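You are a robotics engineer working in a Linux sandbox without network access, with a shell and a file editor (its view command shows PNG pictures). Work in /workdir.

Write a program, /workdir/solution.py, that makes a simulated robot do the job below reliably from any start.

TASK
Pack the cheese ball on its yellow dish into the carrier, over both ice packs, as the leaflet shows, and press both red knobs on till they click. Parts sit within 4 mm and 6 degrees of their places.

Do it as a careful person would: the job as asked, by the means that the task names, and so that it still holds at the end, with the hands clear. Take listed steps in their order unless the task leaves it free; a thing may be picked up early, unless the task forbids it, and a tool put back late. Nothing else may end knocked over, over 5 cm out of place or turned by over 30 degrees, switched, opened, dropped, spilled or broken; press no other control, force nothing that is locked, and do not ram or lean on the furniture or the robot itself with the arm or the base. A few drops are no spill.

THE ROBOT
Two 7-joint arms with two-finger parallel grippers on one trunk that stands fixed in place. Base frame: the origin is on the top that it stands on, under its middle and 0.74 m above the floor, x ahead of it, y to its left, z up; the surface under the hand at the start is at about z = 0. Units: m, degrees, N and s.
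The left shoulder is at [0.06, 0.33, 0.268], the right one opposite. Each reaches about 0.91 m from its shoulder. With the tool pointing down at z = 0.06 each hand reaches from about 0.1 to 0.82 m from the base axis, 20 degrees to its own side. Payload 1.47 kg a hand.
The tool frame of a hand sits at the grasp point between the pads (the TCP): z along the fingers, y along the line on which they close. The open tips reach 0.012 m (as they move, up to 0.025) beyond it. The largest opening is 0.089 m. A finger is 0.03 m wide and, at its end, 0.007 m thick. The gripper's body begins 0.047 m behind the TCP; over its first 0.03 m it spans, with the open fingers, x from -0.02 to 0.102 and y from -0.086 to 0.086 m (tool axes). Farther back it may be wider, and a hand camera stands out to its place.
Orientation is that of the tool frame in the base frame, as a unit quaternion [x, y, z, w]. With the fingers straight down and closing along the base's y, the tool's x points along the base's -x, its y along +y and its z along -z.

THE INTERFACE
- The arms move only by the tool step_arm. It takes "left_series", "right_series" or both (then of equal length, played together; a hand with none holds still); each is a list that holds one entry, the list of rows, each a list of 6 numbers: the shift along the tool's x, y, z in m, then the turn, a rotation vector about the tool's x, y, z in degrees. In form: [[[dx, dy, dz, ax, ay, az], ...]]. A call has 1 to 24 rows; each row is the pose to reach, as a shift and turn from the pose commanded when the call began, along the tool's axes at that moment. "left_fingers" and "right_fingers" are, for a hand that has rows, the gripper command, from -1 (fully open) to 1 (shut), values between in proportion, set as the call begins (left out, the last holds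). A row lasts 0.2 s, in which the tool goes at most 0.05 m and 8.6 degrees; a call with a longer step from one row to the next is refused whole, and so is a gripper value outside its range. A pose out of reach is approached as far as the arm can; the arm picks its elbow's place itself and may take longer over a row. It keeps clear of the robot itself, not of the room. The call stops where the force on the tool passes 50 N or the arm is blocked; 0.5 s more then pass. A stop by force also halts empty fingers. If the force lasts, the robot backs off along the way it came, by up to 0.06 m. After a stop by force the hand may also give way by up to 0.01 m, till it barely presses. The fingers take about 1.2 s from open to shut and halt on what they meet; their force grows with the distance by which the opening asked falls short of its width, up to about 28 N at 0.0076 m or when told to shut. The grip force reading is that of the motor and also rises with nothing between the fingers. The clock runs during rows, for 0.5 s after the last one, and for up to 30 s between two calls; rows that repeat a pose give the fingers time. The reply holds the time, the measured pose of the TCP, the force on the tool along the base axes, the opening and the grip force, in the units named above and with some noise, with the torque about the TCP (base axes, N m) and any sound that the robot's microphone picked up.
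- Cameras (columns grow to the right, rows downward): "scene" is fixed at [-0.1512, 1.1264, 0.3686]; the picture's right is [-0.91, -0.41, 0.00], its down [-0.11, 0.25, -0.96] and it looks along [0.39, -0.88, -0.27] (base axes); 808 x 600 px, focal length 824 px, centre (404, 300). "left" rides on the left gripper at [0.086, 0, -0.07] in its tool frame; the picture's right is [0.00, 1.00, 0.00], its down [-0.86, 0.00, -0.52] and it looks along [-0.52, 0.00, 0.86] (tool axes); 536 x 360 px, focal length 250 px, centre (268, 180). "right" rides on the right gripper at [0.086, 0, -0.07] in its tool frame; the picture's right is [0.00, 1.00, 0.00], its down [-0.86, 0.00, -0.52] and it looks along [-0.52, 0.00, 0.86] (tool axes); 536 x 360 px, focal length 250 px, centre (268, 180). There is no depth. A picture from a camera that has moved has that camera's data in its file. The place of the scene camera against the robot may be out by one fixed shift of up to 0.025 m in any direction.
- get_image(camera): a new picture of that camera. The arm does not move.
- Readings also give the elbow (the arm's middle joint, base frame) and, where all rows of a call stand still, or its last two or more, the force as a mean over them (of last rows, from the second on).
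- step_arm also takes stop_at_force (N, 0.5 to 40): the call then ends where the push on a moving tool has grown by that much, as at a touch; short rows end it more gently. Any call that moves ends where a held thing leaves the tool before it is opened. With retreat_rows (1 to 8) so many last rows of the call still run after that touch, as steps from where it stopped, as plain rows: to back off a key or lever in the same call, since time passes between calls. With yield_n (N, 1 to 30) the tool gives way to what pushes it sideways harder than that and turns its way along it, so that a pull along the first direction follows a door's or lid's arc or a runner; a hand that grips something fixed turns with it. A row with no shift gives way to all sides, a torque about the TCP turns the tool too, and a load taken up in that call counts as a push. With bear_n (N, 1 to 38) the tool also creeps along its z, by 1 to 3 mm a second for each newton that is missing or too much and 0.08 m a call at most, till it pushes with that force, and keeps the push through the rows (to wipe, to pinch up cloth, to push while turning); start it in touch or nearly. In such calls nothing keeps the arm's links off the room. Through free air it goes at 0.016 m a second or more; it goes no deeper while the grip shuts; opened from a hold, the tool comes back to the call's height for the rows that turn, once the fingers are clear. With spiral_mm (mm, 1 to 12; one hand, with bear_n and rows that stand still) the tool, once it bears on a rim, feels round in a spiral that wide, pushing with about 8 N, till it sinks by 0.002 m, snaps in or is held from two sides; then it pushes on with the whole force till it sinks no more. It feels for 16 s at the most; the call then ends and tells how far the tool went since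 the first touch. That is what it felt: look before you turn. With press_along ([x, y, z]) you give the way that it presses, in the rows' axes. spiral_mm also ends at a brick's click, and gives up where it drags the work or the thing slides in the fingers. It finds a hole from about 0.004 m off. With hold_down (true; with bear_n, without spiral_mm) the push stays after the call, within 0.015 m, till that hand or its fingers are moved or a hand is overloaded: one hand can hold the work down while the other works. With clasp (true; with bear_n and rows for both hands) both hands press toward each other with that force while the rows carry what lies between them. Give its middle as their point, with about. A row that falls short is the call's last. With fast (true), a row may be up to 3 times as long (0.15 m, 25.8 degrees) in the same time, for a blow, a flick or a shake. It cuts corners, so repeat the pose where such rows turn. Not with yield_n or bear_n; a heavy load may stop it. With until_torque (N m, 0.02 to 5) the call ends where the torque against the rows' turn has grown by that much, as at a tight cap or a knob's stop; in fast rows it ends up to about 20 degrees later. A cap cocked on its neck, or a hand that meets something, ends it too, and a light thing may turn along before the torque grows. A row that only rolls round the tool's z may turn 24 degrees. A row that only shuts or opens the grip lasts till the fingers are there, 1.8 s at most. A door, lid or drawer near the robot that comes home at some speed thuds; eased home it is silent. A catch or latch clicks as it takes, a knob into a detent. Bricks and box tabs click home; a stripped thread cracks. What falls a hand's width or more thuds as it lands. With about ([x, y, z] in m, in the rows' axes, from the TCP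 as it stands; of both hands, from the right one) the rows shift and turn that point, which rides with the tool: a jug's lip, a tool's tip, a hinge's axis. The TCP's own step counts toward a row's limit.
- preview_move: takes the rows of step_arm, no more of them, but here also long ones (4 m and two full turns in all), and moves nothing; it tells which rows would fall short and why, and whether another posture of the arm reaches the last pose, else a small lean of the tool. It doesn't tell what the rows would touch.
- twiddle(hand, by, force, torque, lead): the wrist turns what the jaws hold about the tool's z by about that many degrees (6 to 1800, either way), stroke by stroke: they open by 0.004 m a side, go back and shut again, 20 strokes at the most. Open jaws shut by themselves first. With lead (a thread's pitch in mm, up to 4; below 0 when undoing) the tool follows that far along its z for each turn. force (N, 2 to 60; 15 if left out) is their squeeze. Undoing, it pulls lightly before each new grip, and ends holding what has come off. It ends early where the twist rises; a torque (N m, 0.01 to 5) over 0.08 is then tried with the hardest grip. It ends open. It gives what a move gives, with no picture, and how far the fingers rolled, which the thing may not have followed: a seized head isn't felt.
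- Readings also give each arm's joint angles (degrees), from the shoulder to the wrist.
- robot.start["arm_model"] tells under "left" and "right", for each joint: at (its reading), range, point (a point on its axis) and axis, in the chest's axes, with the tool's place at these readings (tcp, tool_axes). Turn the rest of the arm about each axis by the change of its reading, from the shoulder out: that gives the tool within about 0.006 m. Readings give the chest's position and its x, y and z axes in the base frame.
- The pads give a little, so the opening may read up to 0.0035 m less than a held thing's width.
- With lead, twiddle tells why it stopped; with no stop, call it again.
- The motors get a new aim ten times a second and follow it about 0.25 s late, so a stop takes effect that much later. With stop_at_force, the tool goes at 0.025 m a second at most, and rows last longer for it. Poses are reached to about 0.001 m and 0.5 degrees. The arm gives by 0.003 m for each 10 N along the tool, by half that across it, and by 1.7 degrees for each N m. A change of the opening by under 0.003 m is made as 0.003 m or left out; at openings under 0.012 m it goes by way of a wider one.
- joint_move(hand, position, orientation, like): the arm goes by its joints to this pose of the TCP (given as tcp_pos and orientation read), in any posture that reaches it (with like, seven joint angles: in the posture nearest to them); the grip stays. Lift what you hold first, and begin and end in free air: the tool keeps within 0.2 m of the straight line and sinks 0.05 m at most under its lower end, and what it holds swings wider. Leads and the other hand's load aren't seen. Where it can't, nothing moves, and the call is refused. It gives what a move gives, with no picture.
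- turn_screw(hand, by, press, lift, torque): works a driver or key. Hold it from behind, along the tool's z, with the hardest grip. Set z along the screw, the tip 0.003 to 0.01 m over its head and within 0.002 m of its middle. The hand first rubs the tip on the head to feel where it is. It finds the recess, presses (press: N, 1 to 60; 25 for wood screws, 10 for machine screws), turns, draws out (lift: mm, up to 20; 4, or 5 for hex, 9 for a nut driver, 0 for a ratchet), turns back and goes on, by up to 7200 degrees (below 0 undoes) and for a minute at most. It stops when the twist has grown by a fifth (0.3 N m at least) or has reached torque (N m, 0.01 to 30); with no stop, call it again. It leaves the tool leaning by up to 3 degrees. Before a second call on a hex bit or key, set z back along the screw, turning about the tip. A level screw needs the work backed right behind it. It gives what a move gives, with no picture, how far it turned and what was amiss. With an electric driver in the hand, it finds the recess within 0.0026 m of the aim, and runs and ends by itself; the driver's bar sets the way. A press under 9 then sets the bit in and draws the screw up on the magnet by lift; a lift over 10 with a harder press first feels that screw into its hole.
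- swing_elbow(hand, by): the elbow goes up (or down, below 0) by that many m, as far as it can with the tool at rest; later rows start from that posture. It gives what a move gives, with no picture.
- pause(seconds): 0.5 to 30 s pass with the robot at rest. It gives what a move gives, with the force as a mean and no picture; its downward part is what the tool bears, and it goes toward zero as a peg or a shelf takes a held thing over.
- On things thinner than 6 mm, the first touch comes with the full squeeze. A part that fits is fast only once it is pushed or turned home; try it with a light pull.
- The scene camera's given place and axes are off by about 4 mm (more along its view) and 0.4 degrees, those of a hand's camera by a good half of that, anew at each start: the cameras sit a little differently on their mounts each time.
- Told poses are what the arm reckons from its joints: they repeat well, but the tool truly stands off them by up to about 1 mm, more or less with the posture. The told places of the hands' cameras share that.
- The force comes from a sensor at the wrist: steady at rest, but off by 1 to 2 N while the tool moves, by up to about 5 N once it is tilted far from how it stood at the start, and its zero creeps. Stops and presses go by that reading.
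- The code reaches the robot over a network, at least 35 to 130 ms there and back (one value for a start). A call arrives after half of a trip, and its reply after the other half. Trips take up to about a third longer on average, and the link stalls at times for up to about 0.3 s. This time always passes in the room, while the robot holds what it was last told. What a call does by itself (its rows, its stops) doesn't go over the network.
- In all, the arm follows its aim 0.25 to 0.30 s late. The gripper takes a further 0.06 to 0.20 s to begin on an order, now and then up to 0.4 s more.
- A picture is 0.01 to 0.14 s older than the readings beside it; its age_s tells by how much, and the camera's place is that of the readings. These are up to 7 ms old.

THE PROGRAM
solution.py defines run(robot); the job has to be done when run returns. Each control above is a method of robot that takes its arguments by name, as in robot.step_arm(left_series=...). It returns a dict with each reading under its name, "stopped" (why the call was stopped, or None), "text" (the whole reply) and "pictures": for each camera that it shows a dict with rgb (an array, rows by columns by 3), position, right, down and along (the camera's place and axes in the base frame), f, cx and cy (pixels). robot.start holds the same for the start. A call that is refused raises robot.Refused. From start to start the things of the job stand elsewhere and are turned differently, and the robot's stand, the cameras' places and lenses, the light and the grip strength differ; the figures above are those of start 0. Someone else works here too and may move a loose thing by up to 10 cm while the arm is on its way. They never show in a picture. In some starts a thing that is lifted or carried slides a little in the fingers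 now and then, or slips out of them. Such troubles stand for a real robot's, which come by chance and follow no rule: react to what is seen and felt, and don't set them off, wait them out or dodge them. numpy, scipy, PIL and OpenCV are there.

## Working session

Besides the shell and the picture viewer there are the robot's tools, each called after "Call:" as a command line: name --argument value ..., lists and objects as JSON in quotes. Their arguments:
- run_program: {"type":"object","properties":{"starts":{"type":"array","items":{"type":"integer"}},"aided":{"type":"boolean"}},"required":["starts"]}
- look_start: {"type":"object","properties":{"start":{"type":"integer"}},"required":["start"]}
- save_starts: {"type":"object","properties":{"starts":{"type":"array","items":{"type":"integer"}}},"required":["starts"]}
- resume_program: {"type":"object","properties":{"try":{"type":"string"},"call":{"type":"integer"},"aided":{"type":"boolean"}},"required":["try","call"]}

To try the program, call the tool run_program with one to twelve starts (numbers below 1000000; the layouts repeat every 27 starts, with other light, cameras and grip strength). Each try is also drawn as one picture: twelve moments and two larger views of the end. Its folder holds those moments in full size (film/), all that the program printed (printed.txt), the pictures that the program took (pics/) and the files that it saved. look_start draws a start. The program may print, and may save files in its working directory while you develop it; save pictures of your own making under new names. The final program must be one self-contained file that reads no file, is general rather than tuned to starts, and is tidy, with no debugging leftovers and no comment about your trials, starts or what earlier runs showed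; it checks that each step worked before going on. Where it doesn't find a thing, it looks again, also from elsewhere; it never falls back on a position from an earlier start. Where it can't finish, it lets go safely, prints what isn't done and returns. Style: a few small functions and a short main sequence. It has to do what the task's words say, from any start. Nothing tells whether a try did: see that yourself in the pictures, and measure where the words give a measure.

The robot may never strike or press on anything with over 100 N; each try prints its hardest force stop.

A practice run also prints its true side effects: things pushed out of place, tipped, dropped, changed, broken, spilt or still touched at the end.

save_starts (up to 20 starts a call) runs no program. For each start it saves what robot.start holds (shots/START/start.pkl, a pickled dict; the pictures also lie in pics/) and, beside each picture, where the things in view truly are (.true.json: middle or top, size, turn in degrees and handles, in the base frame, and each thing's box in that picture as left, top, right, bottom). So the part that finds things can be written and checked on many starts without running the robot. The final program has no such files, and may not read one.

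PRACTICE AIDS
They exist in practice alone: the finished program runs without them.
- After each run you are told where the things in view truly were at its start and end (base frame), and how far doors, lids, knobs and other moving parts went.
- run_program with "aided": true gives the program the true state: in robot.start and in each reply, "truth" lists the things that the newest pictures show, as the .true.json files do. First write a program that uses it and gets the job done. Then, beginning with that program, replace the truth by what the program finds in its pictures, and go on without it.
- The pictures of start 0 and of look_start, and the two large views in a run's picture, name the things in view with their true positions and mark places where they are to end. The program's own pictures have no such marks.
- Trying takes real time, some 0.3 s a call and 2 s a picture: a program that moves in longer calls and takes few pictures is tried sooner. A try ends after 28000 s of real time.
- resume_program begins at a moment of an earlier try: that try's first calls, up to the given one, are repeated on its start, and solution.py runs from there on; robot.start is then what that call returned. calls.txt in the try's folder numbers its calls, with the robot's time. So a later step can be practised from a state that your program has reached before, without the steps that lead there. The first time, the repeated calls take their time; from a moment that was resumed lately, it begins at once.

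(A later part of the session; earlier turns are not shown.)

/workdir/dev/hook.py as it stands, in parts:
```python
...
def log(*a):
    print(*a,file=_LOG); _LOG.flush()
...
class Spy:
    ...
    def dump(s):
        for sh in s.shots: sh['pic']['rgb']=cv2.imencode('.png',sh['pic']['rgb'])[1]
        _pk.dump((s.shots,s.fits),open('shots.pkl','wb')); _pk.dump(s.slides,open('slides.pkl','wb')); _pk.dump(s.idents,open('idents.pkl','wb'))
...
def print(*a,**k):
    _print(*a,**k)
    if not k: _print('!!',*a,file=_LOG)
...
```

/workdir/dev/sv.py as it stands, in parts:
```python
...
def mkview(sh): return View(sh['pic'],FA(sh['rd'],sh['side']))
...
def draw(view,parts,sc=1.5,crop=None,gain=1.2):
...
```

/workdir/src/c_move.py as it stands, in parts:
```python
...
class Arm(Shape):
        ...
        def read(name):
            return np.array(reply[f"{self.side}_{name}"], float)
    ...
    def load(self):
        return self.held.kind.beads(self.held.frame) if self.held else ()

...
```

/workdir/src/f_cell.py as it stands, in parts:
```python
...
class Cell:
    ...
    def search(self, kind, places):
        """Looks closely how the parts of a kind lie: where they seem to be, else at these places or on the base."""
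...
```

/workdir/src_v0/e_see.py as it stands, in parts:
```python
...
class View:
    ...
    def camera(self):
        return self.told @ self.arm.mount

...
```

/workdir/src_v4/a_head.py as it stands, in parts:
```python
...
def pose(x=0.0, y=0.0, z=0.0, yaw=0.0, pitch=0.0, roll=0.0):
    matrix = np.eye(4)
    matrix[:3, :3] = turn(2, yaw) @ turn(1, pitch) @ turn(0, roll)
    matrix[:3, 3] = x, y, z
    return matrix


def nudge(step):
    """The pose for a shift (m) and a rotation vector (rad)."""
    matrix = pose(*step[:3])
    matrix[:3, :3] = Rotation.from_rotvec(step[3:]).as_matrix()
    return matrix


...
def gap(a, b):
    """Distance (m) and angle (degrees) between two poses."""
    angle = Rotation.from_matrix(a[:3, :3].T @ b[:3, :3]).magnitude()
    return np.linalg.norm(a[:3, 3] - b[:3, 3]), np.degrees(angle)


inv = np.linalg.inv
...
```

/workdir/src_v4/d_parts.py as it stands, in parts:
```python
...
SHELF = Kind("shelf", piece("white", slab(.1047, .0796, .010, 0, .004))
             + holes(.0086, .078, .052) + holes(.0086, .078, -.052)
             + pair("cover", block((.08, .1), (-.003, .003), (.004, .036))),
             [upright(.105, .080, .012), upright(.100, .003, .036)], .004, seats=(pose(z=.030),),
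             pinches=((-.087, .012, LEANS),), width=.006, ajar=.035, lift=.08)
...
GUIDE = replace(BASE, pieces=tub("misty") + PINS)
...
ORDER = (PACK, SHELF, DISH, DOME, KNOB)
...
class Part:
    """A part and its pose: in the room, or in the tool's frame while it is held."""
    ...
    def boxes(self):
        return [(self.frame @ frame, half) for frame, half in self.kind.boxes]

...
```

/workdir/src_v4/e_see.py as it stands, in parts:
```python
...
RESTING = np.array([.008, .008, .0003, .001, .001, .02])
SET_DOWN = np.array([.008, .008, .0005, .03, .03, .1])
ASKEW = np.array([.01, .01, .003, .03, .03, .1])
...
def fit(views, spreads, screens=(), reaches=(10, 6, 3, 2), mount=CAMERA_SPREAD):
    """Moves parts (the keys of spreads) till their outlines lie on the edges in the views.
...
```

```bash
cd /workdir; sed -n 111,152p runs/022_start224/log.txt | cut -c1-230; echo; sed -n 380,410p runs/022_start225/log.txt | cut -c1-330
```

```text
===== shelf right cost 0.03 lean 0 x -0.087 open 0.035 
108 168.4 step r [0.4176, -0.2855, 0.5843] F [-0.1, 0.2, -0.1] M [-0.03, -0.01, 0.0] w 0.0343 0.1 {'right_fingers': 0.213} 
109 170.2 join r [0.4847, -0.3191, 0.3938] q [38, -7, -35, 96, -1, 94, -42] 3.0 de 2 F [-0.2, 0.2, -0.4]  
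110 171.9 join r [0.4178, -0.3102, 0.2134] q [5, -21, -1, 140, -1, 61, -85] 0.7 de 1 F [-0.1, -0.1, -0.3]  
111 176.6 step r [0.4179, -0.3109, 0.1171] F [-0.1, -0.2, -0.1] M [0.03, -0.02, 0.0] w 0.0343 0.1 {'stop_at_force': 8} 
113 get_image right shot 26
  FIT14 shelf share 0.94 moved [ 2.   3.3 -0. ] [ 0.   0.  -0.1] err [-0.2 -3.8 -0. ] yaw -0.6 tilt 0.0/0
114 180.0 step r [0.4212, -0.313, 0.0665] F [-0.3, -0.1, -0.4] M [0.02, -0.03, 0.0] w 0.0343 0.0  
116 get_image right shot 27
  FIT15 shelf share 0.79 moved [ 0.1  0.  -0.1] [-0.  -0.   0.1] err [-0.1 -3.9 -0.1] yaw -0.5 tilt 0.0/0
  FIT16 shelf share 0.86 moved [ 0.1 -0.1 -0. ] [-0.  0. -0.] err [-0.2 -4.  -0.1] yaw -0.5 tilt 0.0/0
117 183.6 step r [0.4213, -0.3125, 0.036] F [0.1, -0.2, -0.1] M [0.04, 0.01, 0.0] w 0.0343 0.1 {'stop_at_force': 8} 
118 185.3 step r [0.4211, -0.3125, 0.036] F [-0.3, 0.0, -0.2] M [0.18, 0.04, 0.01] w 0.006 27.2 {'right_fingers': 1.0} 
120 get_image right shot 28
121 189.7 step r [0.4212, -0.3125, 0.1169] F [-0.1, 0.1, -1.9] M [0.1, -0.01, 0.0] w 0.006 27.4  
122 191.1 join r [0.4219, -0.3124, 0.2148] q [5, -20, -2, 139, -1, 61, -85] 1.3 de 2 F [0.0, 0.4, -1.8]  
123 193.9 join r [0.4264, -0.227, 0.2144] q [15, -16, 1, 136, 0, 60, 15] 1.0 de 2 F [-0.4, -0.1, -2.0]  
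124 196.7 join r [0.411, -0.1393, 0.214] q [24, -12, 4, 132, 1, 60, 114] 1.7 de 2 F [-0.3, 0.0, -1.9]  
125 200.3 step r [0.4105, -0.1395, 0.1461] F [0.4, -0.2, -2.0] M [-0.08, 0.06, 0.0] w 0.006 27.3 {'stop_at_force': 8} 
127 get_image right shot 29
  SLID shelf 2.4mm 0.1deg shot 29  [-0.   0.4 -0.2] after err [ 0.2  1.5 -1.2] yaw -0.1 tilt 0.3/0
129 get_image right shot 30
  SLID shelf 2.4mm 0.1deg shot 30  [-0.   0.4 -0.3] after err [ 0.2  1.5 -1.3] yaw -0.1 tilt 0.3/0
  FIT17 shelf held share 0.65 moved [0.2 0.  0.3] [-0.  -0.1  0. ] err [ 0.2  1.6 -1.1] yaw -0.1 tilt 0.5/0
  FIT17 base share 0.85 moved [ 2.9 -2.1 -0.1] [ 0.  -0.  -0.1] err [-0.8  2.5 -0.6] yaw -0.1 tilt 0.0/0
130 206.4 step r [0.4127, -0.1346, 0.0968] F [-0.1, 0.1, -1.5] M [-0.13, -0.02, -0.01] w 0.006 27.6 {'stop_at_force': 5} 
132 get_image right shot 31
  SLID shelf 2.7mm 0.3deg shot 31  [-0.2  0.1 -0.4] after err [-0.1  1.  -1.2] yaw 0.5 tilt 0.3/0
  FIT18 shelf held share 0.86 moved [ 0.3 -0.   0.3] [-0.  -0.1 -0. ] err [-0.1  1.2 -0.9] yaw 0.5 tilt 0.3/0
  FIT18 base share 0.75 moved [-0.1 -0.3 -0.1] [-0.  -0.  -0.1] err [-0.5  2.4 -0.6] yaw -0.2 tilt 0.0/0
  FIT19 shelf held share 0.86 moved [ 0.1 -0.   0.2] [-0.  -0.1  0. ] err [-0.1  1.3 -0.7] yaw 0.5 tilt 0.3/0
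  FIT19 base share 0.79 moved [ 0.1  0.1 -0.1] [ 0. -0.  0.] err [-0.6  2.5 -0.7] yaw -0.1 tilt 0.0/0
133 212.6 step r [0.4121, -0.1337, 0.0669] F [-0.6, -0.1, 0.4] M [0.21, 0.06, 0.06] w 0.006 27.7 {'stop_at_force': 5} ['stopped in row 20 (right hand): the force on the tool changed by as much as was asked; the commanded pose now 
  LOWER shelf above 1.3
134 213.8 step r [0.4121, -0.1336, 0.0669] F [0.0, -0.2, -0.3] M [0.03, 0.01, 0.01] w 0.0221 0.1 {'right_fingers': 0.506} 
135 217.1 step r [0.4125, -0.1334, 0.1468] F [0.0, 0.1, -0.2] M [-0.01, 0.0, 0.0] w 0.0221 0.1  
137 get_image right shot 32
  FIT20 shelf share 0.53 moved [2.7 0.9 0.1] [0.4 0.8 0.3] err [-0.5  3.5 -6.1] yaw 0.2 tilt 0.9/3
  FIT20 base share 0.88 moved [-0.   0.1 -0.1] [-0.  -0.   0.1] err [-0.7  2.5 -0.8] yaw -0.1 tilt 0.0/0
138 219.6 join r [0.4127, -0.1334, 0.2109] q [23, -12, 6, 132, 1, 59, 115] 3.2 de 3 F [0.2, -0.1, -0.2]  
139 221.6 join r [0.4949, -0.2172, 0.3911] q [44, -2, -30, 91, 1, 93, 58] 7.2 de 1 F [0.4, 0.4, -0.8]  
140 223.5 join r [0.4178, -0.2857, 0.5852] q [77, 7, -75, 50, -2, 128, 1] 5.4 de 4 F [0.0, 0.2, -0.6]  

  SLID knob 5.6mm 1.2deg shot 80 TRUE [3.2 1.6 3.6] after err [ 0.3  1.6 -1. ] yaw 0.0 tilt 1.4/10
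  FIT44 knob held share 0.56 moved [ 0.1 -0.   0. ] [-0. -0. -0.] err [ 0.3  1.7 -1. ] yaw 0.0 tilt 1.4/10
  FIT44 base share 0.75 moved [-1.8  0.9  0. ] [-0.  -0.  -0.2] err [ 1.3  0.3 -0.4] yaw -0.2 tilt 0.0/0
360 542.6 step l [0.4073, 0.0436, 0.1167] F [-0.3, 0.3, 0.3] M [-0.07, -0.03, 0.01] w 0.0237 27.9 {'stop_at_force': 5} 
362 get_image left shot 81
  SLID knob 5.5mm 1.3deg shot 81 TRUE [3.6 2.4 3.9] after err [ 1.   1.9 -0.5] yaw 0.0 tilt 0.3/11
  FIT45 knob held share 0.54 moved [-0.3 -0.  -0. ] [-0.  0. -0.] err [ 1.1  1.6 -0.5] yaw 0.0 tilt 0.3/11
  FIT45 base share 0.80 moved [ 0.1 -0.2  0.1] [-0.  0. -0.] err [ 1.5  0.4 -0.3] yaw -0.2 tilt 0.0/0
  FIT46 knob held share 0.56 moved [-0.1 -0.  -0. ] [-0.  0. -0.] err [ 1.1  1.5 -0.6] yaw 0.0 tilt 0.3/11
  FIT46 base share 0.79 moved [-0.2  0.   0.1] [-0. -0. -0.] err [ 1.5  0.1 -0.3] yaw -0.2 tilt 0.0/0
363 547.2 step l [0.4073, 0.0439, 0.0955] F [0.0, 0.5, 0.3] M [-0.07, 0.04, 0.01] w 0.0237 28.0 {'stop_at_force': 5} ['stopped in row 14 (left hand): the force on the tool changed by as much as was asked; the commanded pose now l']
  LOWER knob above 9.0
364 550.8 step l [0.4072, 0.0447, 0.0916] F [-0.4, 1.0, 8.3] M [-0.1, 0.09, 0.02] w 0.0237 28.0 {'bear_n': 8, 'yield_n': 1} 
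  THREAD above 5.0 [0.  0.7]
365 553.5 step l [0.4073, 0.0446, 0.0916] F [-1.3, 2.1, 10.8] M [-0.09, 0.17, 0.02] w 0.0237 28.0 {'bear_n': 12} 
366 556.0 step l [0.4077, 0.0443, 0.0913] F [-5.8, 6.0, 23.8] M [0.07, 0.26, 0.06] w 0.0237 27.9 {'bear_n': 24} 
367 558.5 step l [0.408, 0.0435, 0.0754] F [-1.3, 1.9, 5.6] M [-0.1, 0.06, 0.03] w 0.0237 28.3 {'bear_n': 37} ['stopped in row 10 (left hand): the force on the tool passed its limit at 54 N (the readings are from after the']
368 561.0 step l [0.408, 0.0434, 0.0756] F [0.1, 0.6, 1.0] M [-0.1, 0.03, 0.01] w 0.0237 27.7 {'bear_n': 2} 
369 562.4 step l [0.408, 0.0432, 0.0746] F [0.0, 0.7, 0.2] M [-0.12, 0.01, 0.02] w 0.0381 0.1 {'left_fingers': 0.135} 
370 565.0 step l [0.4076, 0.043, 0.1356] F [0.2, 0.6, 0.6] M [-0.11, 0.04, 0.02] w 0.0381 0.3  
371 566.6 step l [0.4076, 0.043, 0.1355] F [0.2, 0.6, 0.5] M [-0.11, 0.05, 0.02] w 0.0 21.5 {'left_fingers': 1.0} 
372 570.7 step l [0.4089, 0.0477, 0.0948] F [0.2, 0.2, 1.8] M [-0.13, 0.04, 0.01] w 0.0 22.2 {'stop_at_force': 5} ['stopped in row 18 (left hand): the force on the tool changed by as much as was asked; the commanded pose now l']
373 573.3 step l [0.4096, 0.0468, 0.0947] F [-2.1, 2.2, 12.2] M [-0.03, 0.07, 0.01] w 0.0 22.5 {'bear_n': 12} 
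374 575.9 step l [0.4101, 0.0467, 0.0935] F [-5.9, 5.7, 23.8] M [0.13, 0.24, -0.02] w 0.0 22.0 {'bear_n': 24} ['heard: snap']
375 578.5 step l [0.4083, 0.0476, 0.0939] F [-0.5, 1.0, 2.9] M [-0.08, 0.06, 0.01] w 0.0 21.7 {'bear_n': 2} 
376 580.4 step l [0.4085, 0.0477, 0.1538] F [0.0, 0.3, 0.2] M [-0.04, 0.02, 0.01] w 0.0 21.9  
!! The carrier is packed; both knobs have clicked.
377 581.4 join l [0.4083, 0.048, 0.2097] q [16, -3, 23, 123, 1, 60, -49] 6.7 de 2 F [0.1, 0.5, 0.7]  
378 583.2 join l [0.5008, 0.1697, 0.3937] q [42, 2, -23, 86, 0, 94, -25] 5.6 de 1 F [-0.1, 0.3, 0.6]  
379 585.1 join l [0.4179, 0.2861, 0.5853] q [78, 7, -76, 50, -2, 128, 1] 4.1 de 4 F [-0.2, 0.5, 0.5]  
```

```bash
cd /workdir; cat > dev/snap.py <<'E'
import glob,re,collections
C=collections.Counter()
for f in sorted(glob.glob('runs/0[12]*_start*/log.txt')):
    if f[5:8]<'012': continue
    L=open(f).read().split('\n')
    for i,l in enumerate(L):
        m=re.search(r"w (\S+) \S+ \{'bear_n': (\d+)\}",l)
        if m and int(m.group(2))>8:
            C[('head' if float(m.group(1))<.01 else 'fing',int(m.group(2)),'snap' if 'snap' in l else 'limit' if 'limit' in l else '-')]+=1
for k in sorted(C): print(k,C[k])
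E
python dev/snap.py
cat > dev/rel.py <<'E'
import glob,re,collections,numpy as np
R=collections.defaultdict(list)
num=lambda s:np.array([float(x) for x in s.replace(',',' ').split()])
for f in sorted(glob.glob('runs/0[12]*_start*/log.txt')):
    if f[5:8]<'012': continue
    L=open(f).read().split('\n'); yaw=0
    for i,l in enumerate(L):
        m=re.search(r"SURVEY \[\('base', \S+ \S+ (-?\d+)\)",l)
        if m: yaw=np.radians(int(m.group(1)))
        m=re.match(r"  LOWER (.*) above (\S+)",l)
        if m and 'FIT' in L[i-2] and 'base' in L[i-2] and 'err' in L[i-2] and 'err' in L[i-3]:
            e=[num(re.search(r"err \[(.*?)\]",L[i-k]).group(1)) for k in (2,3)]
            y=[float(re.search(r"yaw (\S+)",L[i-k]).group(1)) for k in (2,3)]
            d=e[0]-e[1]; c,s=np.cos(yaw),np.sin(yaw)
            M1=num(re.search(r"M \[(.*?)\]",L[i-1]).group(1)); j=i-2
            while ' M [' not in L[j]: j-=1
            M0=num(re.search(r"M \[(.*?)\]",L[j]).group(1))
            F1=num(re.search(r"F \[(.*?)\]",L[i-1]).group(1));F0=num(re.search(r"F \[(.*?)\]",L[j]).group(1))
            R[m.group(1)].append((c*d[0]+s*d[1],-s*d[0]+c*d[1],y[0]-y[1],float(m.group(2)),np.linalg.norm((M1-M0)[:2]),(F1-F0)[2],f[5:17]))
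for k,v in R.items():
    a=np.array([x[:6] for x in v]); print(k,len(a),'sd',a.std(0).round(2),'mean',a.mean(0).round(2),'max',np.abs(a).max(0).round(2))
    if k=='shelf':
        for x in sorted(v,key=lambda x:-x[4])[:8]: print('  ',np.round(x[:6],2),x[6])
        for x in sorted(v,key=lambda x:-abs(x[0]))[:8]: print('  x',np.round(x[:6],2),x[6])
E
python dev/rel.py
```

```text
('fing', 12, '-') 105
('fing', 12, 'snap') 7
('fing', 24, '-') 36
('fing', 24, 'snap') 69
('fing', 37, '-') 9
('fing', 37, 'limit') 2
('fing', 37, 'snap') 25
('head', 12, '-') 1
('head', 24, 'snap') 1
ice pack 135 sd [0.89 0.6  0.39 8.08 0.08 1.14] mean [-0.07  0.01  0.05  1.98  0.08  0.49] max [ 4.54  2.88  1.1  32.1   0.42  5.2 ]
shelf 64 sd [0.94 0.39 0.38 0.87 0.11 0.56] mean [0.05 0.04 0.   0.09 0.15 1.68] max [2.01 0.82 0.9  2.9  0.52 3.5 ]
   [-0.65 -0.55  0.8  -0.3   0.52  3.5 ] 020_start222
   [2.01 0.19 0.2  2.6  0.45 2.3 ] 016_start8/l
   [-0.83 -0.44 -0.2   0.6   0.36  2.3 ] 022_start221
   [ 1.22  0.44 -0.6   1.3   0.35  1.9 ] 022_start224
   [-1.09  0.55 -0.1   1.1   0.35  2.3 ] 016_start1/l
   [ 0.4  -0.2  -0.4   0.3   0.34  3.3 ] 017_start201
   [ 0.8   0.01 -0.1   0.2   0.33  1.3 ] 020_start209
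   [ 0.71  0.26 -0.1  -0.4   0.33  1.5 ] 014_start117
  x [2.01 0.19 0.2  2.6  0.45 2.3 ] 016_start8/l
  x [-1.67 -0.76 -0.3   0.3   0.08  2.  ] 014_start114
  x [ 1.62 -0.54 -0.5   0.3   0.09  1.3 ] 017_start204
  x [1.5  0.5  0.1  0.1  0.13 2.1 ] 017_start209
  x [ 1.49  0.45 -0.1  -1.9   0.24  1.5 ] 017_start205
  x [-1.46 -0.27  0.6   0.2   0.13  1.9 ] 013_start110
  x [-1.39 -0.12  0.   -0.5   0.08  1.8 ] 020_start212
  x [-1.39  0.17 -0.2   0.4   0.13  1.5 ] 013_start122
dish 78 sd [0.84 0.38 0.32 3.46 0.06 0.74] mean [ 0.06  0.1  -0.03  2.29  0.08  1.72] max [ 2.13  1.01  1.   13.6   0.33  3.1 ]
dome 59 sd [1.33 0.46 0.42 5.61 0.07 0.5 ] mean [-0.19  0.32 -0.07  1.94  0.1   0.6 ] max [ 3.45  1.34  1.4  18.    0.27  1.6 ]
knob 166 sd [4.58 1.1  0.4  9.51 0.03 0.61] mean [ 0.24 -0.    0.07 10.95  0.04  0.44] max [21.28  6.39  1.3  57.1   0.27  4.2 ]
```

```bash
cd /workdir; cat dev/post.py; cat dev/pic.py; ls dev; grep -n "LOWER shelf" -A8 runs/016_start8/log.txt | cut -c1-200 | head -14
```

```text
# post-release checks replayed offline with several spreads
exec(open('dev/sv.py').read())
import glob
K={k.name:k for k in ORDER}
res={}
for f in sorted(glob.glob('runs/01[347]*/shots.pkl')):
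    S,F=pickle.load(open(f,'rb'))
    for ft in F:
        P=ft['parts']
        if len(P)==2 and not P[0][3] and P[1][0]=='base' and len(ft['shots'])==1:
            sh=dict(S[ft['shots'][0]]); sh['pic']=dict(sh['pic'],rgb=cv2.imdecode(sh['pic']['rgb'],1))
            kind=K[P[0][0]]; seat=inv(P[1][1])@P[0][1]; row=[]
            for spread in (ASKEW,np.array([.008,.008,.0005,.03,.03,.1]),RESTING):
                v=mkview(sh); part,base=Part(kind,P[0][1]),Part(GUIDE,P[1][1])
                s=fit([v],{part:spread,base:RESTING},[part],(22,14,8,5,3,2))
                d=inv(base.frame@seat)@part.frame
                row+=[1000*np.linalg.norm(d[:3,3]),gap(d,pose())[1],s[part]]
            res.setdefault(kind.name,[]).append(row)
for k,r in res.items():
    r=np.array(r); print(k,len(r)); print(' max',np.sort(r,0)[-1]); print(' 2nd',np.sort(r,0)[-2]); print(' med',np.median(r,0)); print(' min',r.min(0))
import sys,pickle,cv2,numpy as np
S,F=pickle.load(open(f'runs/{sys.argv[1]}/shots.pkl','rb'))
ims=[cv2.imdecode(S[int(i)]['pic']['rgb'],1) for i in sys.argv[2:]]
ims+=[ims[0]*0]*(len(ims)%2)
im=np.vstack([np.hstack(ims[i:i+2]) for i in range(0,len(ims),2)])
cv2.imwrite('/tmp/p.png',np.clip(im*1.3,0,255).astype(np.uint8))
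D.pkl
caps.py
dims.py
drop.py
e1.py
e2.py
e3.py
ed.py
ev.py
exp_knob.py
fitdims.py
gd.py
hook.py
hook0.py
idn.py
kin.py
kn.py
lib0.py
m.png
m2.png
m3.png
mk.sh
mont.py
moved.py
ov.py
pic.py
pk.py
pk2.py
post.py
rect.py
ref.py
rel.py
rise.py
rv.py
sh.py
sheet.py
sheet0.png
sheet1.png
sheet2.png
sl.py
slips.py
snap.py
sv
sv.py
t1.py
t2.py
t3.py
t4.py
t5.py
t6.py
t7.py
t8.py
t9.py
tmp.py
truth.py
w.py
394:  LOWER shelf above 1.9
395-411 612.6 step r [0.4147, -0.14, 0.069] F [-0.6, -0.3, -0.3] M [0.03, -0.09, -0.01] w 0.022 0.0 {'right_fingers': 0.506} 
396-412 615.6 step r [0.4143, -0.1398, 0.149] F [-0.7, -0.3, -0.4] M [0.04, -0.11, 0.0] w 0.022 0.0  
397-414 get_image right shot 80
398-  FIT29 shelf share 0.86 moved [2.1 0.3 4.5] [ 0.6 -1.4  0.1] err [-0.8 -0.9 -1.1] yaw 0.3 tilt 1.5/3
399-  FIT29 base share 0.87 moved [-0.1  0.9 -0. ] [ 0. -0. -0.] err [-0.4 -1.8 -0.1] yaw 0.2 tilt 0.0/0
400-!! Trying again: the shelf sits off its place.
401-415 617.8 join r [0.4143, -0.1399, 0.2102] q [27, -12, 2, 133, 0, 59, 115] 0.8 de 1 F [-0.6, -0.4, -0.1]  
402-416 619.7 join r [0.4961, -0.2228, 0.3895] q [45, -2, -31, 92, 0, 93, 57] 8.1 de 1 F [-0.6, -0.3, -0.4]  
--
491:  LOWER shelf above 2.9
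492-512 763.7 step r [0.4145, -0.1392, 0.0693] F [-0.9, -0.2, -0.1] M [0.02, -0.15, -0.02] w 0.022 0.0 {'right_fingers': 0.506} 
493-513 766.7 step r [0.414, -0.1389, 0.1498] F [-0.8, -0.2, -0.5] M [0.02, -0.13, -0.02] w 0.022 0.1  
494-515 get_image right shot 100
```

```bash
cd /workdir; cat dev/sv.py | head -30; cat > dev/post2.py <<'E'
exec(open('dev/sv.py').read())
import glob
K={k.name:k for k in ORDER}
KN={'ice pack':'ice pack','shelf':'carrier shelf','dish':'cheese ball dish','dome':'carrier dome'}
res={}
for f in sorted(glob.glob('runs/0[12]*/shots.pkl')):
    if f[5:8]<'012': continue
    S,F=pickle.load(open(f,'rb'))
    for ft in F:
        P=ft['parts']
        if len(P)==2 and not P[0][3] and P[1][0]=='base' and len(ft['shots'])==1:
            sh=dict(S[ft['shots'][0]]); sh['pic']=dict(sh['pic'],rgb=cv2.imdecode(sh['pic']['rgb'],1))
            kind=K[P[0][0]]; seat=inv(P[1][1])@P[0][1]; row=[]
            T=[t for t in sh['truth'] or () if t['name']==KN[kind.name]]
            if not T: continue
            t=min(T,key=lambda t:np.linalg.norm(P[0][1][:2,3]-t['centre'][:2]))
            half=kind.boxes[0][1][0]
            v=mkview(sh)
            for name,start,spread in (('askew',pose(),ASKEW),('flat',pose(),SET_DOWN),('up',pose(z=.005,pitch=-np.degrees(.005/half)),SET_DOWN),('dn',pose(z=.005,pitch=np.degrees(.005/half)),SET_DOWN)):
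                part,base=Part(kind,P[0][1]@start),Part(GUIDE,P[1][1])
                s=fit([v],{part:spread,base:RESTING},[part],(22,14,8,5,3,2))
                d=inv(base.frame@seat)@part.frame
                row+=[1000*d[2,3],np.degrees(d[2,0]),s[part]]
            res.setdefault(kind.name,[]).append((f[5:17],t.get('tilt',0) or 0,np.array(row)))
pickle.dump(res,open('/tmp/post2.pkl','wb'))
np.set_printoptions(precision=2,suppress=True,linewidth=200)
for k,r in res.items():
    print(k,len(r))
    for n,t,row in r:
        if t>=2: print(' TILT',n,t,row)
    ok=np.array([row for n,t,row in r if t<2])
    print(' sd',ok.std(0));print(' max',ok.max(0)); print(' min',ok.min(0))
    m=np.maximum(ok[:,8],ok[:,11])-ok[:,5]; print(' margin',np.sort(m)[-6:])
E
time python dev/post2.py
```

```text
import sys,pickle,json,numpy as np,cv2
sys.path.insert(0,'dev'); from truth import KIND
from rect import tile
def src(*names): 
    import glob
    return ''.join(open(f).read() for f in sorted(glob.glob('src/*.py')) if not names or f[4] in names)
exec(src())
np.set_printoptions(precision=3,suppress=True,linewidth=200)
class FA:
    def __init__(s,rd,side):
        s.side=side; s.held=None; s.heard=''; Arm.note(s,rd)
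def mkview(sh): return View(sh['pic'],FA(sh['rd'],sh['side']))
def sv_truth(s,S=None):
    S=S or pickle.load(open(f'dev/sv/{s}.pkl','rb')); th={}
    for t in [t for sh in S for t in sh['truth']]+[t for c in('scene','left','right') for t in json.load(open(f'shots/{s}/pics/000_{c}.true.json'))['things']]:
        if t['name'] in KIND: th[(t['name'],tuple(t['centre']))]=t
    return [(KIND[t['name']],t['centre'][0],t['centre'][1],t['yaw']) for t in th.values()]
def survey(s):
    S=pickle.load(open(f'dev/sv/{s}.pkl','rb'))
    return [mkview(sh) for sh in S],sv_truth(s,S)
def draw(view,parts,sc=1.5,crop=None,gain=1.2):
    im=cv2.resize(np.clip(view.rgb[...,::-1]*gain,0,255).astype(np.uint8),None,fx=sc,fy=sc,interpolation=cv2.INTER_CUBIC)
    for p in parts:
        for col,pts,sp,n in outline(view,[(c,carry(inv(view.camera)@(view.tool@p.frame if p.held else p.frame),k)) for c,k in p.kind.pieces]):
            o=edge_offsets(view,col,sp,n,3)
            for q,e in zip(sp,o): cv2.circle(im,tuple(np.round((q+.5)*sc-.5).astype(int).tolist()),0,(0,255,0) if abs(e)<1.2 else (0,255,255) if abs(e)<9 else (0,0,255),-1 if sc<1.5 else 2)
    if crop is not None:
        p=parts[0]; c=view.pixels(carry(inv(view.camera)@(view.tool@p.frame if p.held else p.frame),(0,0,.01)))*sc
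        im=cv2.getRectSubPix(im,crop,tuple(c.tolist()))
    return imTraceback (most recent call last):
  File "/workdir/dev/post2.py", line 14, in <module>
    T=[t for t in sh['truth'] or () if t['name']==KN[kind.name]]
                                                  ~~^^^^^^^^^^^
KeyError: 'knob'

real	0m1.090s
user	0m1.156s
sys	0m0.068s
```

```bash
cd /workdir; sed -i "s/if len(P)==2 and not P\[0\]\[3\]/if len(P)==2 and P[0][0]!='knob' and not P[0][3]/" dev/post2.py; time python dev/post2.py
```

```text
ice pack 123
 TILT 020_start218 180 [-0.01 -0.24  0.92 -0.01 -0.24  0.92  4.83  3.54  0.62  4.81 -4.47  0.73]
 sd [0.53 0.25 0.08 0.11 0.27 0.08 0.17 1.93 0.08 0.07 0.54 0.07]
 max [ 0.77  0.5   1.    0.28  0.63  1.    5.07  4.35  0.83  5.11 -2.15  0.76]
 min [-2.16 -1.71  0.59 -0.38 -1.99  0.62  4.22 -2.41  0.24  4.72 -5.65  0.38]
 margin [-0.12 -0.11 -0.1  -0.09 -0.04  0.01]
shelf 64
 TILT 013_start110 3 [ 5.84  2.32  0.92  0.24 -0.7   0.65  5.3   2.34  0.89  4.86  0.89  0.76]
 TILT 016_start8/s 3 [ 4.49  1.41  0.86  0.1  -1.07  0.49  5.23  2.38  0.94  4.83  0.83  0.84]
 TILT 016_start8/s 3 [ 4.6   1.54  0.85  0.12 -1.06  0.52  5.23  2.4   0.93  4.82  0.83  0.84]
 TILT 016_start8/s 3 [ 4.75  1.65  0.9   0.1  -1.    0.51  5.24  2.47  0.93  4.84  0.74  0.84]
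 TILT 016_start8/s 3 [ 4.65  1.57  0.88  0.11 -1.02  0.5   5.24  2.48  0.94  4.83  0.82  0.82]
 TILT 022_start220 3 [ 5.34  2.24  0.92  0.1  -1.01  0.49  5.25  2.6   0.93  4.85  0.91  0.82]
 TILT 022_start224 3 [ 4.95  2.07  0.96  0.15 -0.81  0.53  5.29  2.81  0.96  4.9   1.    0.9 ]
 sd [1.43 0.28 0.12 0.12 0.37 0.13 0.12 1.   0.08 0.14 1.09 0.1 ]
 max [7.96 0.19 0.98 0.42 0.21 0.98 5.41 3.59 0.81 5.16 2.   0.82]
 min [-0.43 -1.53  0.42 -0.14 -2.69  0.43  4.72 -2.28  0.41  4.41 -3.4   0.3 ]
 margin [-0.11 -0.09 -0.04 -0.04  0.08  0.19]
dish 56
 sd [0.21 0.12 0.04 0.05 0.14 0.04 0.04 0.1  0.04 0.04 0.14 0.08]
 max [-1.38  0.45  1.   -0.01  0.88  0.98  5.04  5.43  0.7   5.03 -4.23  0.59]
 min [-2.39 -0.1   0.82 -0.22  0.15  0.78  4.87  4.98  0.48  4.83 -4.94  0.13]
 margin [-0.27 -0.26 -0.25 -0.23 -0.22 -0.21]
dome 56
 sd [1.44 0.8  0.13 0.09 0.8  0.12 0.09 0.93 0.12 0.11 0.99 0.12]
 max [2.78 0.62 0.89 0.21 0.55 0.88 5.01 0.95 0.85 5.02 0.15 0.82]
 min [-3.72 -2.69  0.39 -0.19 -2.76  0.44  4.6  -2.5   0.37  4.55 -3.39  0.24]
 margin [0.09 0.1  0.14 0.15 0.15 0.17]
real	0m41.083s
user	0m39.930s
sys	0m1.349s
```

```bash
cd /workdir; cat > dev/rel2.py <<'E'
import glob,re,collections,numpy as np
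R=collections.defaultdict(list)
num=lambda s:np.array([float(x) for x in s.replace(',',' ').split()])
for f in sorted(glob.glob('runs/0[012]*_start*/log.txt')):
    if f[5:8]<'008': continue
    L=open(f).read().split('\n'); b=None
    for i,l in enumerate(L):
        m=re.search(r"SURVEY \[\('base', (\S+), (\S+), (-?\d+)\)",l)
        if m: b=np.array([float(m.group(1)),float(m.group(2))])
        m=re.match(r"  LOWER (shelf|dish) above (\S+)",l)
        if m and b is not None and 'FIT' in L[i-2] and 'base' in L[i-2] and 'err' in L[i-2] and 'err' in L[i-3]:
            e=[num(re.search(r"err \[(.*?)\]",L[i-k]).group(1)) for k in (2,3)]
            tcp=num(re.search(r"step . \[(.*?)\]",L[i-1]).group(1))
            u=b-tcp[:2]; u/=np.linalg.norm(u)
            d=(e[0]-e[1])[:2]
            t=[re.search(r"tilt \S+/(\S+)",x) for x in L[i+1:i+6] if 'FIT' in x]
            R[m.group(1)].append((round(d@u,1),round(e[0][:2]@u,1),round(e[0][2]-e[1][2],1),float(m.group(2)),t[0].group(1) if t and t[0] else '?',f[5:17]))
for k,v in R.items():
    a=np.array([x[:4] for x in v]); print(k,len(a),'mean',a.mean(0).round(2),'sd',a.std(0).round(2),'corr',np.corrcoef(a.T)[0].round(2))
    v.sort()
    for x in v[:5]+v[-12:]: print('  ',*x)
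E
python dev/rel2.py
```

```text
shelf 70 mean [ 0.81  0.06 -0.55  0.1 ] sd [0.68 2.   0.68 0.84] corr [ 1.    0.27 -0.3   0.46]
   -0.9 -2.0 1.7 -2.1 0 016_start10/
   -0.7 0.3 0.2 -0.9 0 022_start223
   -0.3 -3.5 -0.8 -0.3 0 011_start2/l
   -0.2 -0.6 -1.1 -0.2 0 013_start127
   -0.0 -1.3 -0.9 -0.0 0 013_start125
   1.4 -1.1 -1.2 2.9 3 016_start8/l
   1.4 -0.1 -0.4 1.0 3 022_start220
   1.4 0.2 -1.8 0.4 0 013_start122
   1.4 2.8 0.3 -0.5 0 020_start212
   1.5 0.9 -1.0 0.1 0 017_start209
   1.5 1.9 -0.3 0.2 0 013_start110
   1.5 3.4 1.2 -1.9 0 017_start205
   1.6 3.2 -1.1 0.3 0 017_start204
   1.7 1.5 -0.8 0.3 0 014_start114
   2.0 -1.2 -1.3 2.6 3 016_start8/l
   3.0 0.2 -0.8 1.0 3 010_start1/l
   3.2 0.2 -0.7 0.6 3 010_start1/l
dish 100 mean [-0.27  0.27  0.59  3.17] sd [0.87 2.02 0.73 3.73] corr [ 1.   -0.14 -0.65  0.35]
   -2.1 1.8 4.2 -0.9 0 012_start6/l
   -2.0 4.8 2.9 -2.3 0 013_start110
   -1.7 -0.4 0.4 -1.2 0 013_start124
   -1.7 0.5 1.3 -1.0 0 016_start3/l
   -1.6 -0.3 1.7 5.3 ? 022_start220
   0.8 0.1 0.4 8.3 1 010_start1/l
   0.9 -0.0 0.0 7.5 ? 010_start1/l
   1.0 -0.3 -0.2 7.9 0 010_start1/l
   1.2 -0.1 0.8 7.4 1 010_start1/l
   1.3 -1.1 -0.7 7.7 ? 010_start1/l
   1.3 -0.2 0.3 7.3 0 010_start1/l
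   1.4 -1.0 0.0 8.3 1 010_start1/l
   1.6 -0.9 -0.5 7.6 1 010_start1/l
   1.6 -0.8 -0.6 8.0 ? 010_start1/l
   2.0 1.2 -0.5 0.1 0 011_start3/l
   2.1 -4.4 -2.9 2.1 0 012_start2/l
   2.4 0.2 0.2 -1.1 0 011_start0/l
```

```bash
cd /workdir; cat > dev/tmp.py <<'E'
exec(open('dev/sv.py').read())
import glob
res=pickle.load(open('/tmp/post2.pkl','rb'))['shelf']
res.sort(key=lambda r:r[2][5])
for n,t,row in res[:14]: print(n,t,row.round(2))
names=[r[0] for r in res if r[1]<2][:3]+['022_start224']
ims=[]
for n in names:
    f=glob.glob(f'runs/{n.split("/")[0]}/shots.pkl')[0]
    S,F=pickle.load(open(f,'rb'))
    for ft in F:
        P=ft['parts']
        if len(P)==2 and P[0][0]=='shelf' and not P[0][3] and len(ft['shots'])==1:
            sh=dict(S[ft['shots'][0]]); sh['pic']=dict(sh['pic'],rgb=cv2.imdecode(sh['pic']['rgb'],1))
            v=mkview(sh); part,base=Part(SHELF,P[0][1]),Part(GUIDE,P[1][1])
            fit([v],{part:SET_DOWN,base:RESTING},[part],(22,14,8,5,3,2)); v.camera=v.camera@nudge(v.error)
            ims.append(draw(v,[part],2,(520,400),1.0)); break
cv2.imwrite('/tmp/p.png',np.vstack([np.hstack(ims[:2]),np.hstack(ims[2:4])]))
E
python dev/tmp.py
```

```text
022_start221 0 [ 0.36 -0.4   0.42 -0.08 -0.69  0.43  4.9   3.17  0.51  4.61  0.98  0.45]
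017_start209 0 [ 7.96 -1.16  0.74  0.42 -2.69  0.46  5.41 -2.19  0.58  5.16 -3.22  0.65]
017_start206 0 [-0.26 -0.15  0.48 -0.14 -0.01  0.49  4.95  3.25  0.46  4.69  0.56  0.34]
022_start220 3 [ 5.34  2.24  0.92  0.1  -1.01  0.49  5.25  2.6   0.93  4.85  0.91  0.82]
016_start8/s 3 [ 4.49  1.41  0.86  0.1  -1.07  0.49  5.23  2.38  0.94  4.83  0.83  0.84]
016_start8/s 3 [ 4.65  1.57  0.88  0.11 -1.02  0.5   5.24  2.48  0.94  4.83  0.82  0.82]
016_start8/s 3 [ 4.75  1.65  0.9   0.1  -1.    0.51  5.24  2.47  0.93  4.84  0.74  0.84]
016_start8/s 3 [ 4.6   1.54  0.85  0.12 -1.06  0.52  5.23  2.4   0.93  4.82  0.83  0.84]
022_start224 3 [ 4.95  2.07  0.96  0.15 -0.81  0.52  5.29  2.81  0.96  4.9   1.    0.9 ]
013_start125 0 [ 0.01 -0.17  0.62  0.   -0.18  0.63  5.02  3.27  0.42  4.73  1.    0.4 ]
013_start110 3 [ 5.84  2.32  0.92  0.24 -0.7   0.65  5.3   2.34  0.89  4.86  0.89  0.76]
013_start124 0 [ 0.38 -0.25  0.71  0.12 -0.38  0.71  4.74  2.48  0.55  4.62  0.59  0.49]
020_start217 0 [ 0.36 -0.09  0.72  0.04 -0.27  0.72  4.72  2.79  0.68  4.55  0.83  0.53]
020_start213 0 [ 0.47  0.    0.74  0.13 -0.15  0.72  4.82  3.13  0.61  4.58  1.27  0.54]
```

View /tmp/p.png

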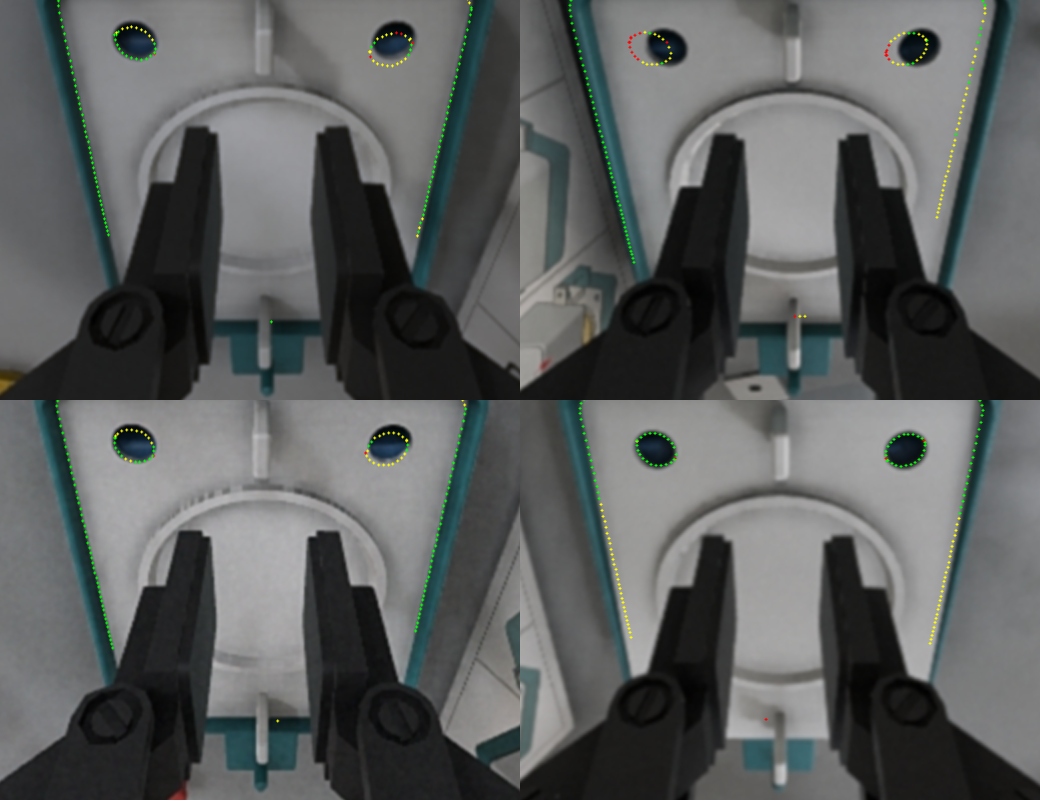

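```bash
cd /workdir; cat > dev/post3.py <<'E'
exec(open('dev/sv.py').read())
import glob
K={k.name:k for k in ORDER}
KN={'ice pack':'ice pack','shelf':'carrier shelf','dish':'cheese ball dish','dome':'carrier dome'}
res={}
for f in sorted(glob.glob('runs/0[12]*/shots.pkl')):
    if f[5:8]<'012': continue
    S,F=pickle.load(open(f,'rb'))
    for ft in F:
        P=ft['parts']
        if len(P)==2 and P[0][0]!='knob' and not P[0][3] and P[1][0]=='base' and len(ft['shots'])==1:
            sh=dict(S[ft['shots'][0]]); sh['pic']=dict(sh['pic'],rgb=cv2.imdecode(sh['pic']['rgb'],1))
            kind=K[P[0][0]]; seat=inv(P[1][1])@P[0][1]; row=[]
            T=[t for t in sh['truth'] or () if t['name']==KN[kind.name]]
            if not T: continue
            t=min(T,key=lambda t:np.linalg.norm(P[0][1][:2,3]-t['centre'][:2]))
            v=mkview(sh)
            for spread,reaches in ((ASKEW,(10,6,3,2)),(ASKEW,(6,4,3,2)),(np.array([.003,.003,.003,.02,.03,.03]),(8,5,3,2))):
                part,base=Part(kind,P[0][1]),Part(GUIDE,P[1][1])
                s=fit([v],{part:spread,base:RESTING},[part],reaches)
                d=inv(base.frame@seat)@part.frame
                row+=[1000*d[2,3],1000*np.hypot(*d[:2,3]),gap(d,pose())[1],s[part],s[base]]
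            res.setdefault(kind.name,[]).append((f[5:17],t.get('tilt',0) or 0,np.array(row)))
np.set_printoptions(precision=2,suppress=True,linewidth=200)
for k,r in res.items():
    print(k,len(r))
    for n,t,row in r:
        if 90>t>=2: print(' TILT',n,t,row)
    ok=np.array([row for n,t,row in r if not 90>t>=2])
    print(' med',np.median(ok,0));print(' max',ok.max(0)); print(' 2nd',np.sort(ok,0)[-2]); print(' min',ok.min(0))
E
time python dev/post3.py
```

```text
ice pack 123
 med [-0.71  0.64  0.31  0.93  0.82 -0.71  0.64  0.29  0.93  0.82 -0.68  0.65  0.27  0.93  0.82]
 max [0.77 4.   1.73 1.   1.   0.75 2.17 0.64 1.   1.   0.73 3.81 1.79 1.   1.  ]
 2nd [0.75 2.16 0.63 1.   0.92 0.71 2.17 0.61 1.   0.92 0.72 2.13 0.6  1.   0.92]
 min [-2.16  0.05  0.08  0.59  0.56 -2.15  0.04  0.08  0.59  0.54 -2.14  0.02  0.07  0.59  0.56]
shelf 64
 TILT 013_start110 3 [5.84 2.19 2.42 0.92 0.85 5.83 2.19 2.4  0.92 0.85 5.79 2.17 2.35 0.93 0.85]
 TILT 016_start8/s 3 [4.41 2.27 1.47 0.85 0.87 4.54 2.29 1.55 0.86 0.88 4.6  2.28 1.49 0.87 0.88]
 TILT 016_start8/s 3 [4.59 2.97 1.58 0.85 0.89 4.54 2.97 1.55 0.84 0.89 4.57 2.93 1.49 0.85 0.88]
 TILT 016_start8/s 3 [4.74 3.13 1.67 0.89 0.88 4.74 3.13 1.66 0.9  0.88 4.89 3.12 1.73 0.91 0.88]
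 TILT 016_start8/s 3 [4.65 2.81 1.61 0.88 0.88 4.63 2.81 1.59 0.88 0.88 4.58 2.76 1.49 0.88 0.88]
 TILT 022_start220 3 [5.36 2.   2.29 0.92 0.86 5.35 2.   2.28 0.92 0.86 5.31 1.99 2.22 0.92 0.83]
 TILT 022_start224 3 [4.95 2.89 2.09 0.96 0.88 4.94 2.9  2.09 0.96 0.88 4.92 2.84 1.98 0.97 0.89]
 med [0.29 1.58 0.4  0.93 0.9  0.28 1.52 0.4  0.93 0.9  0.29 1.53 0.32 0.93 0.91]
 max [1.32 4.01 1.29 0.98 0.94 1.31 4.02 2.43 0.98 0.94 1.3  3.83 1.03 0.98 0.93]
 2nd [1.01 3.7  1.07 0.97 0.93 1.09 3.71 1.28 0.97 0.93 0.99 3.62 0.82 0.97 0.93]
 min [-0.44  0.7   0.07  0.71  0.68 -0.45  0.04  0.07  0.52  0.68 -0.45  0.68  0.04  0.71  0.68]
dish 56
 med [-1.78  0.81  0.33  0.93  0.88 -1.79  0.81  0.33  0.93  0.88 -1.79  0.76  0.25  0.93  0.88]
 max [-1.37  3.62  1.4   1.    0.94 -1.38  3.61  1.43  1.    0.95 -1.35  3.43  1.07  1.    0.94]
 2nd [-1.41  2.98  0.88  1.    0.93 -1.41  3.01  0.9   1.    0.94 -1.43  2.84  0.66  0.98  0.93]
 min [-2.42  0.16  0.04  0.82  0.59 -2.4   0.16  0.04  0.84  0.59 -2.32  0.18  0.03  0.82  0.58]
dome 56
 med [0.47 1.47 0.5  0.7  0.69 0.57 1.46 0.46 0.72 0.69 0.59 1.39 0.43 0.71 0.68]
 max [2.77 4.14 2.26 0.89 0.89 2.81 3.99 1.25 0.89 0.92 2.8  3.38 1.73 0.9  0.94]
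 2nd [2.69 3.1  1.6  0.87 0.88 2.7  3.04 1.03 0.87 0.87 2.76 2.74 1.09 0.86 0.87]
 min [-2.92  0.24  0.15  0.4   0.53 -2.88  0.19  0.16  0.4   0.56 -2.88  0.23  0.13  0.38  0.54]
real	0m23.066s
user	0m22.553s
sys	0m0.762s
```

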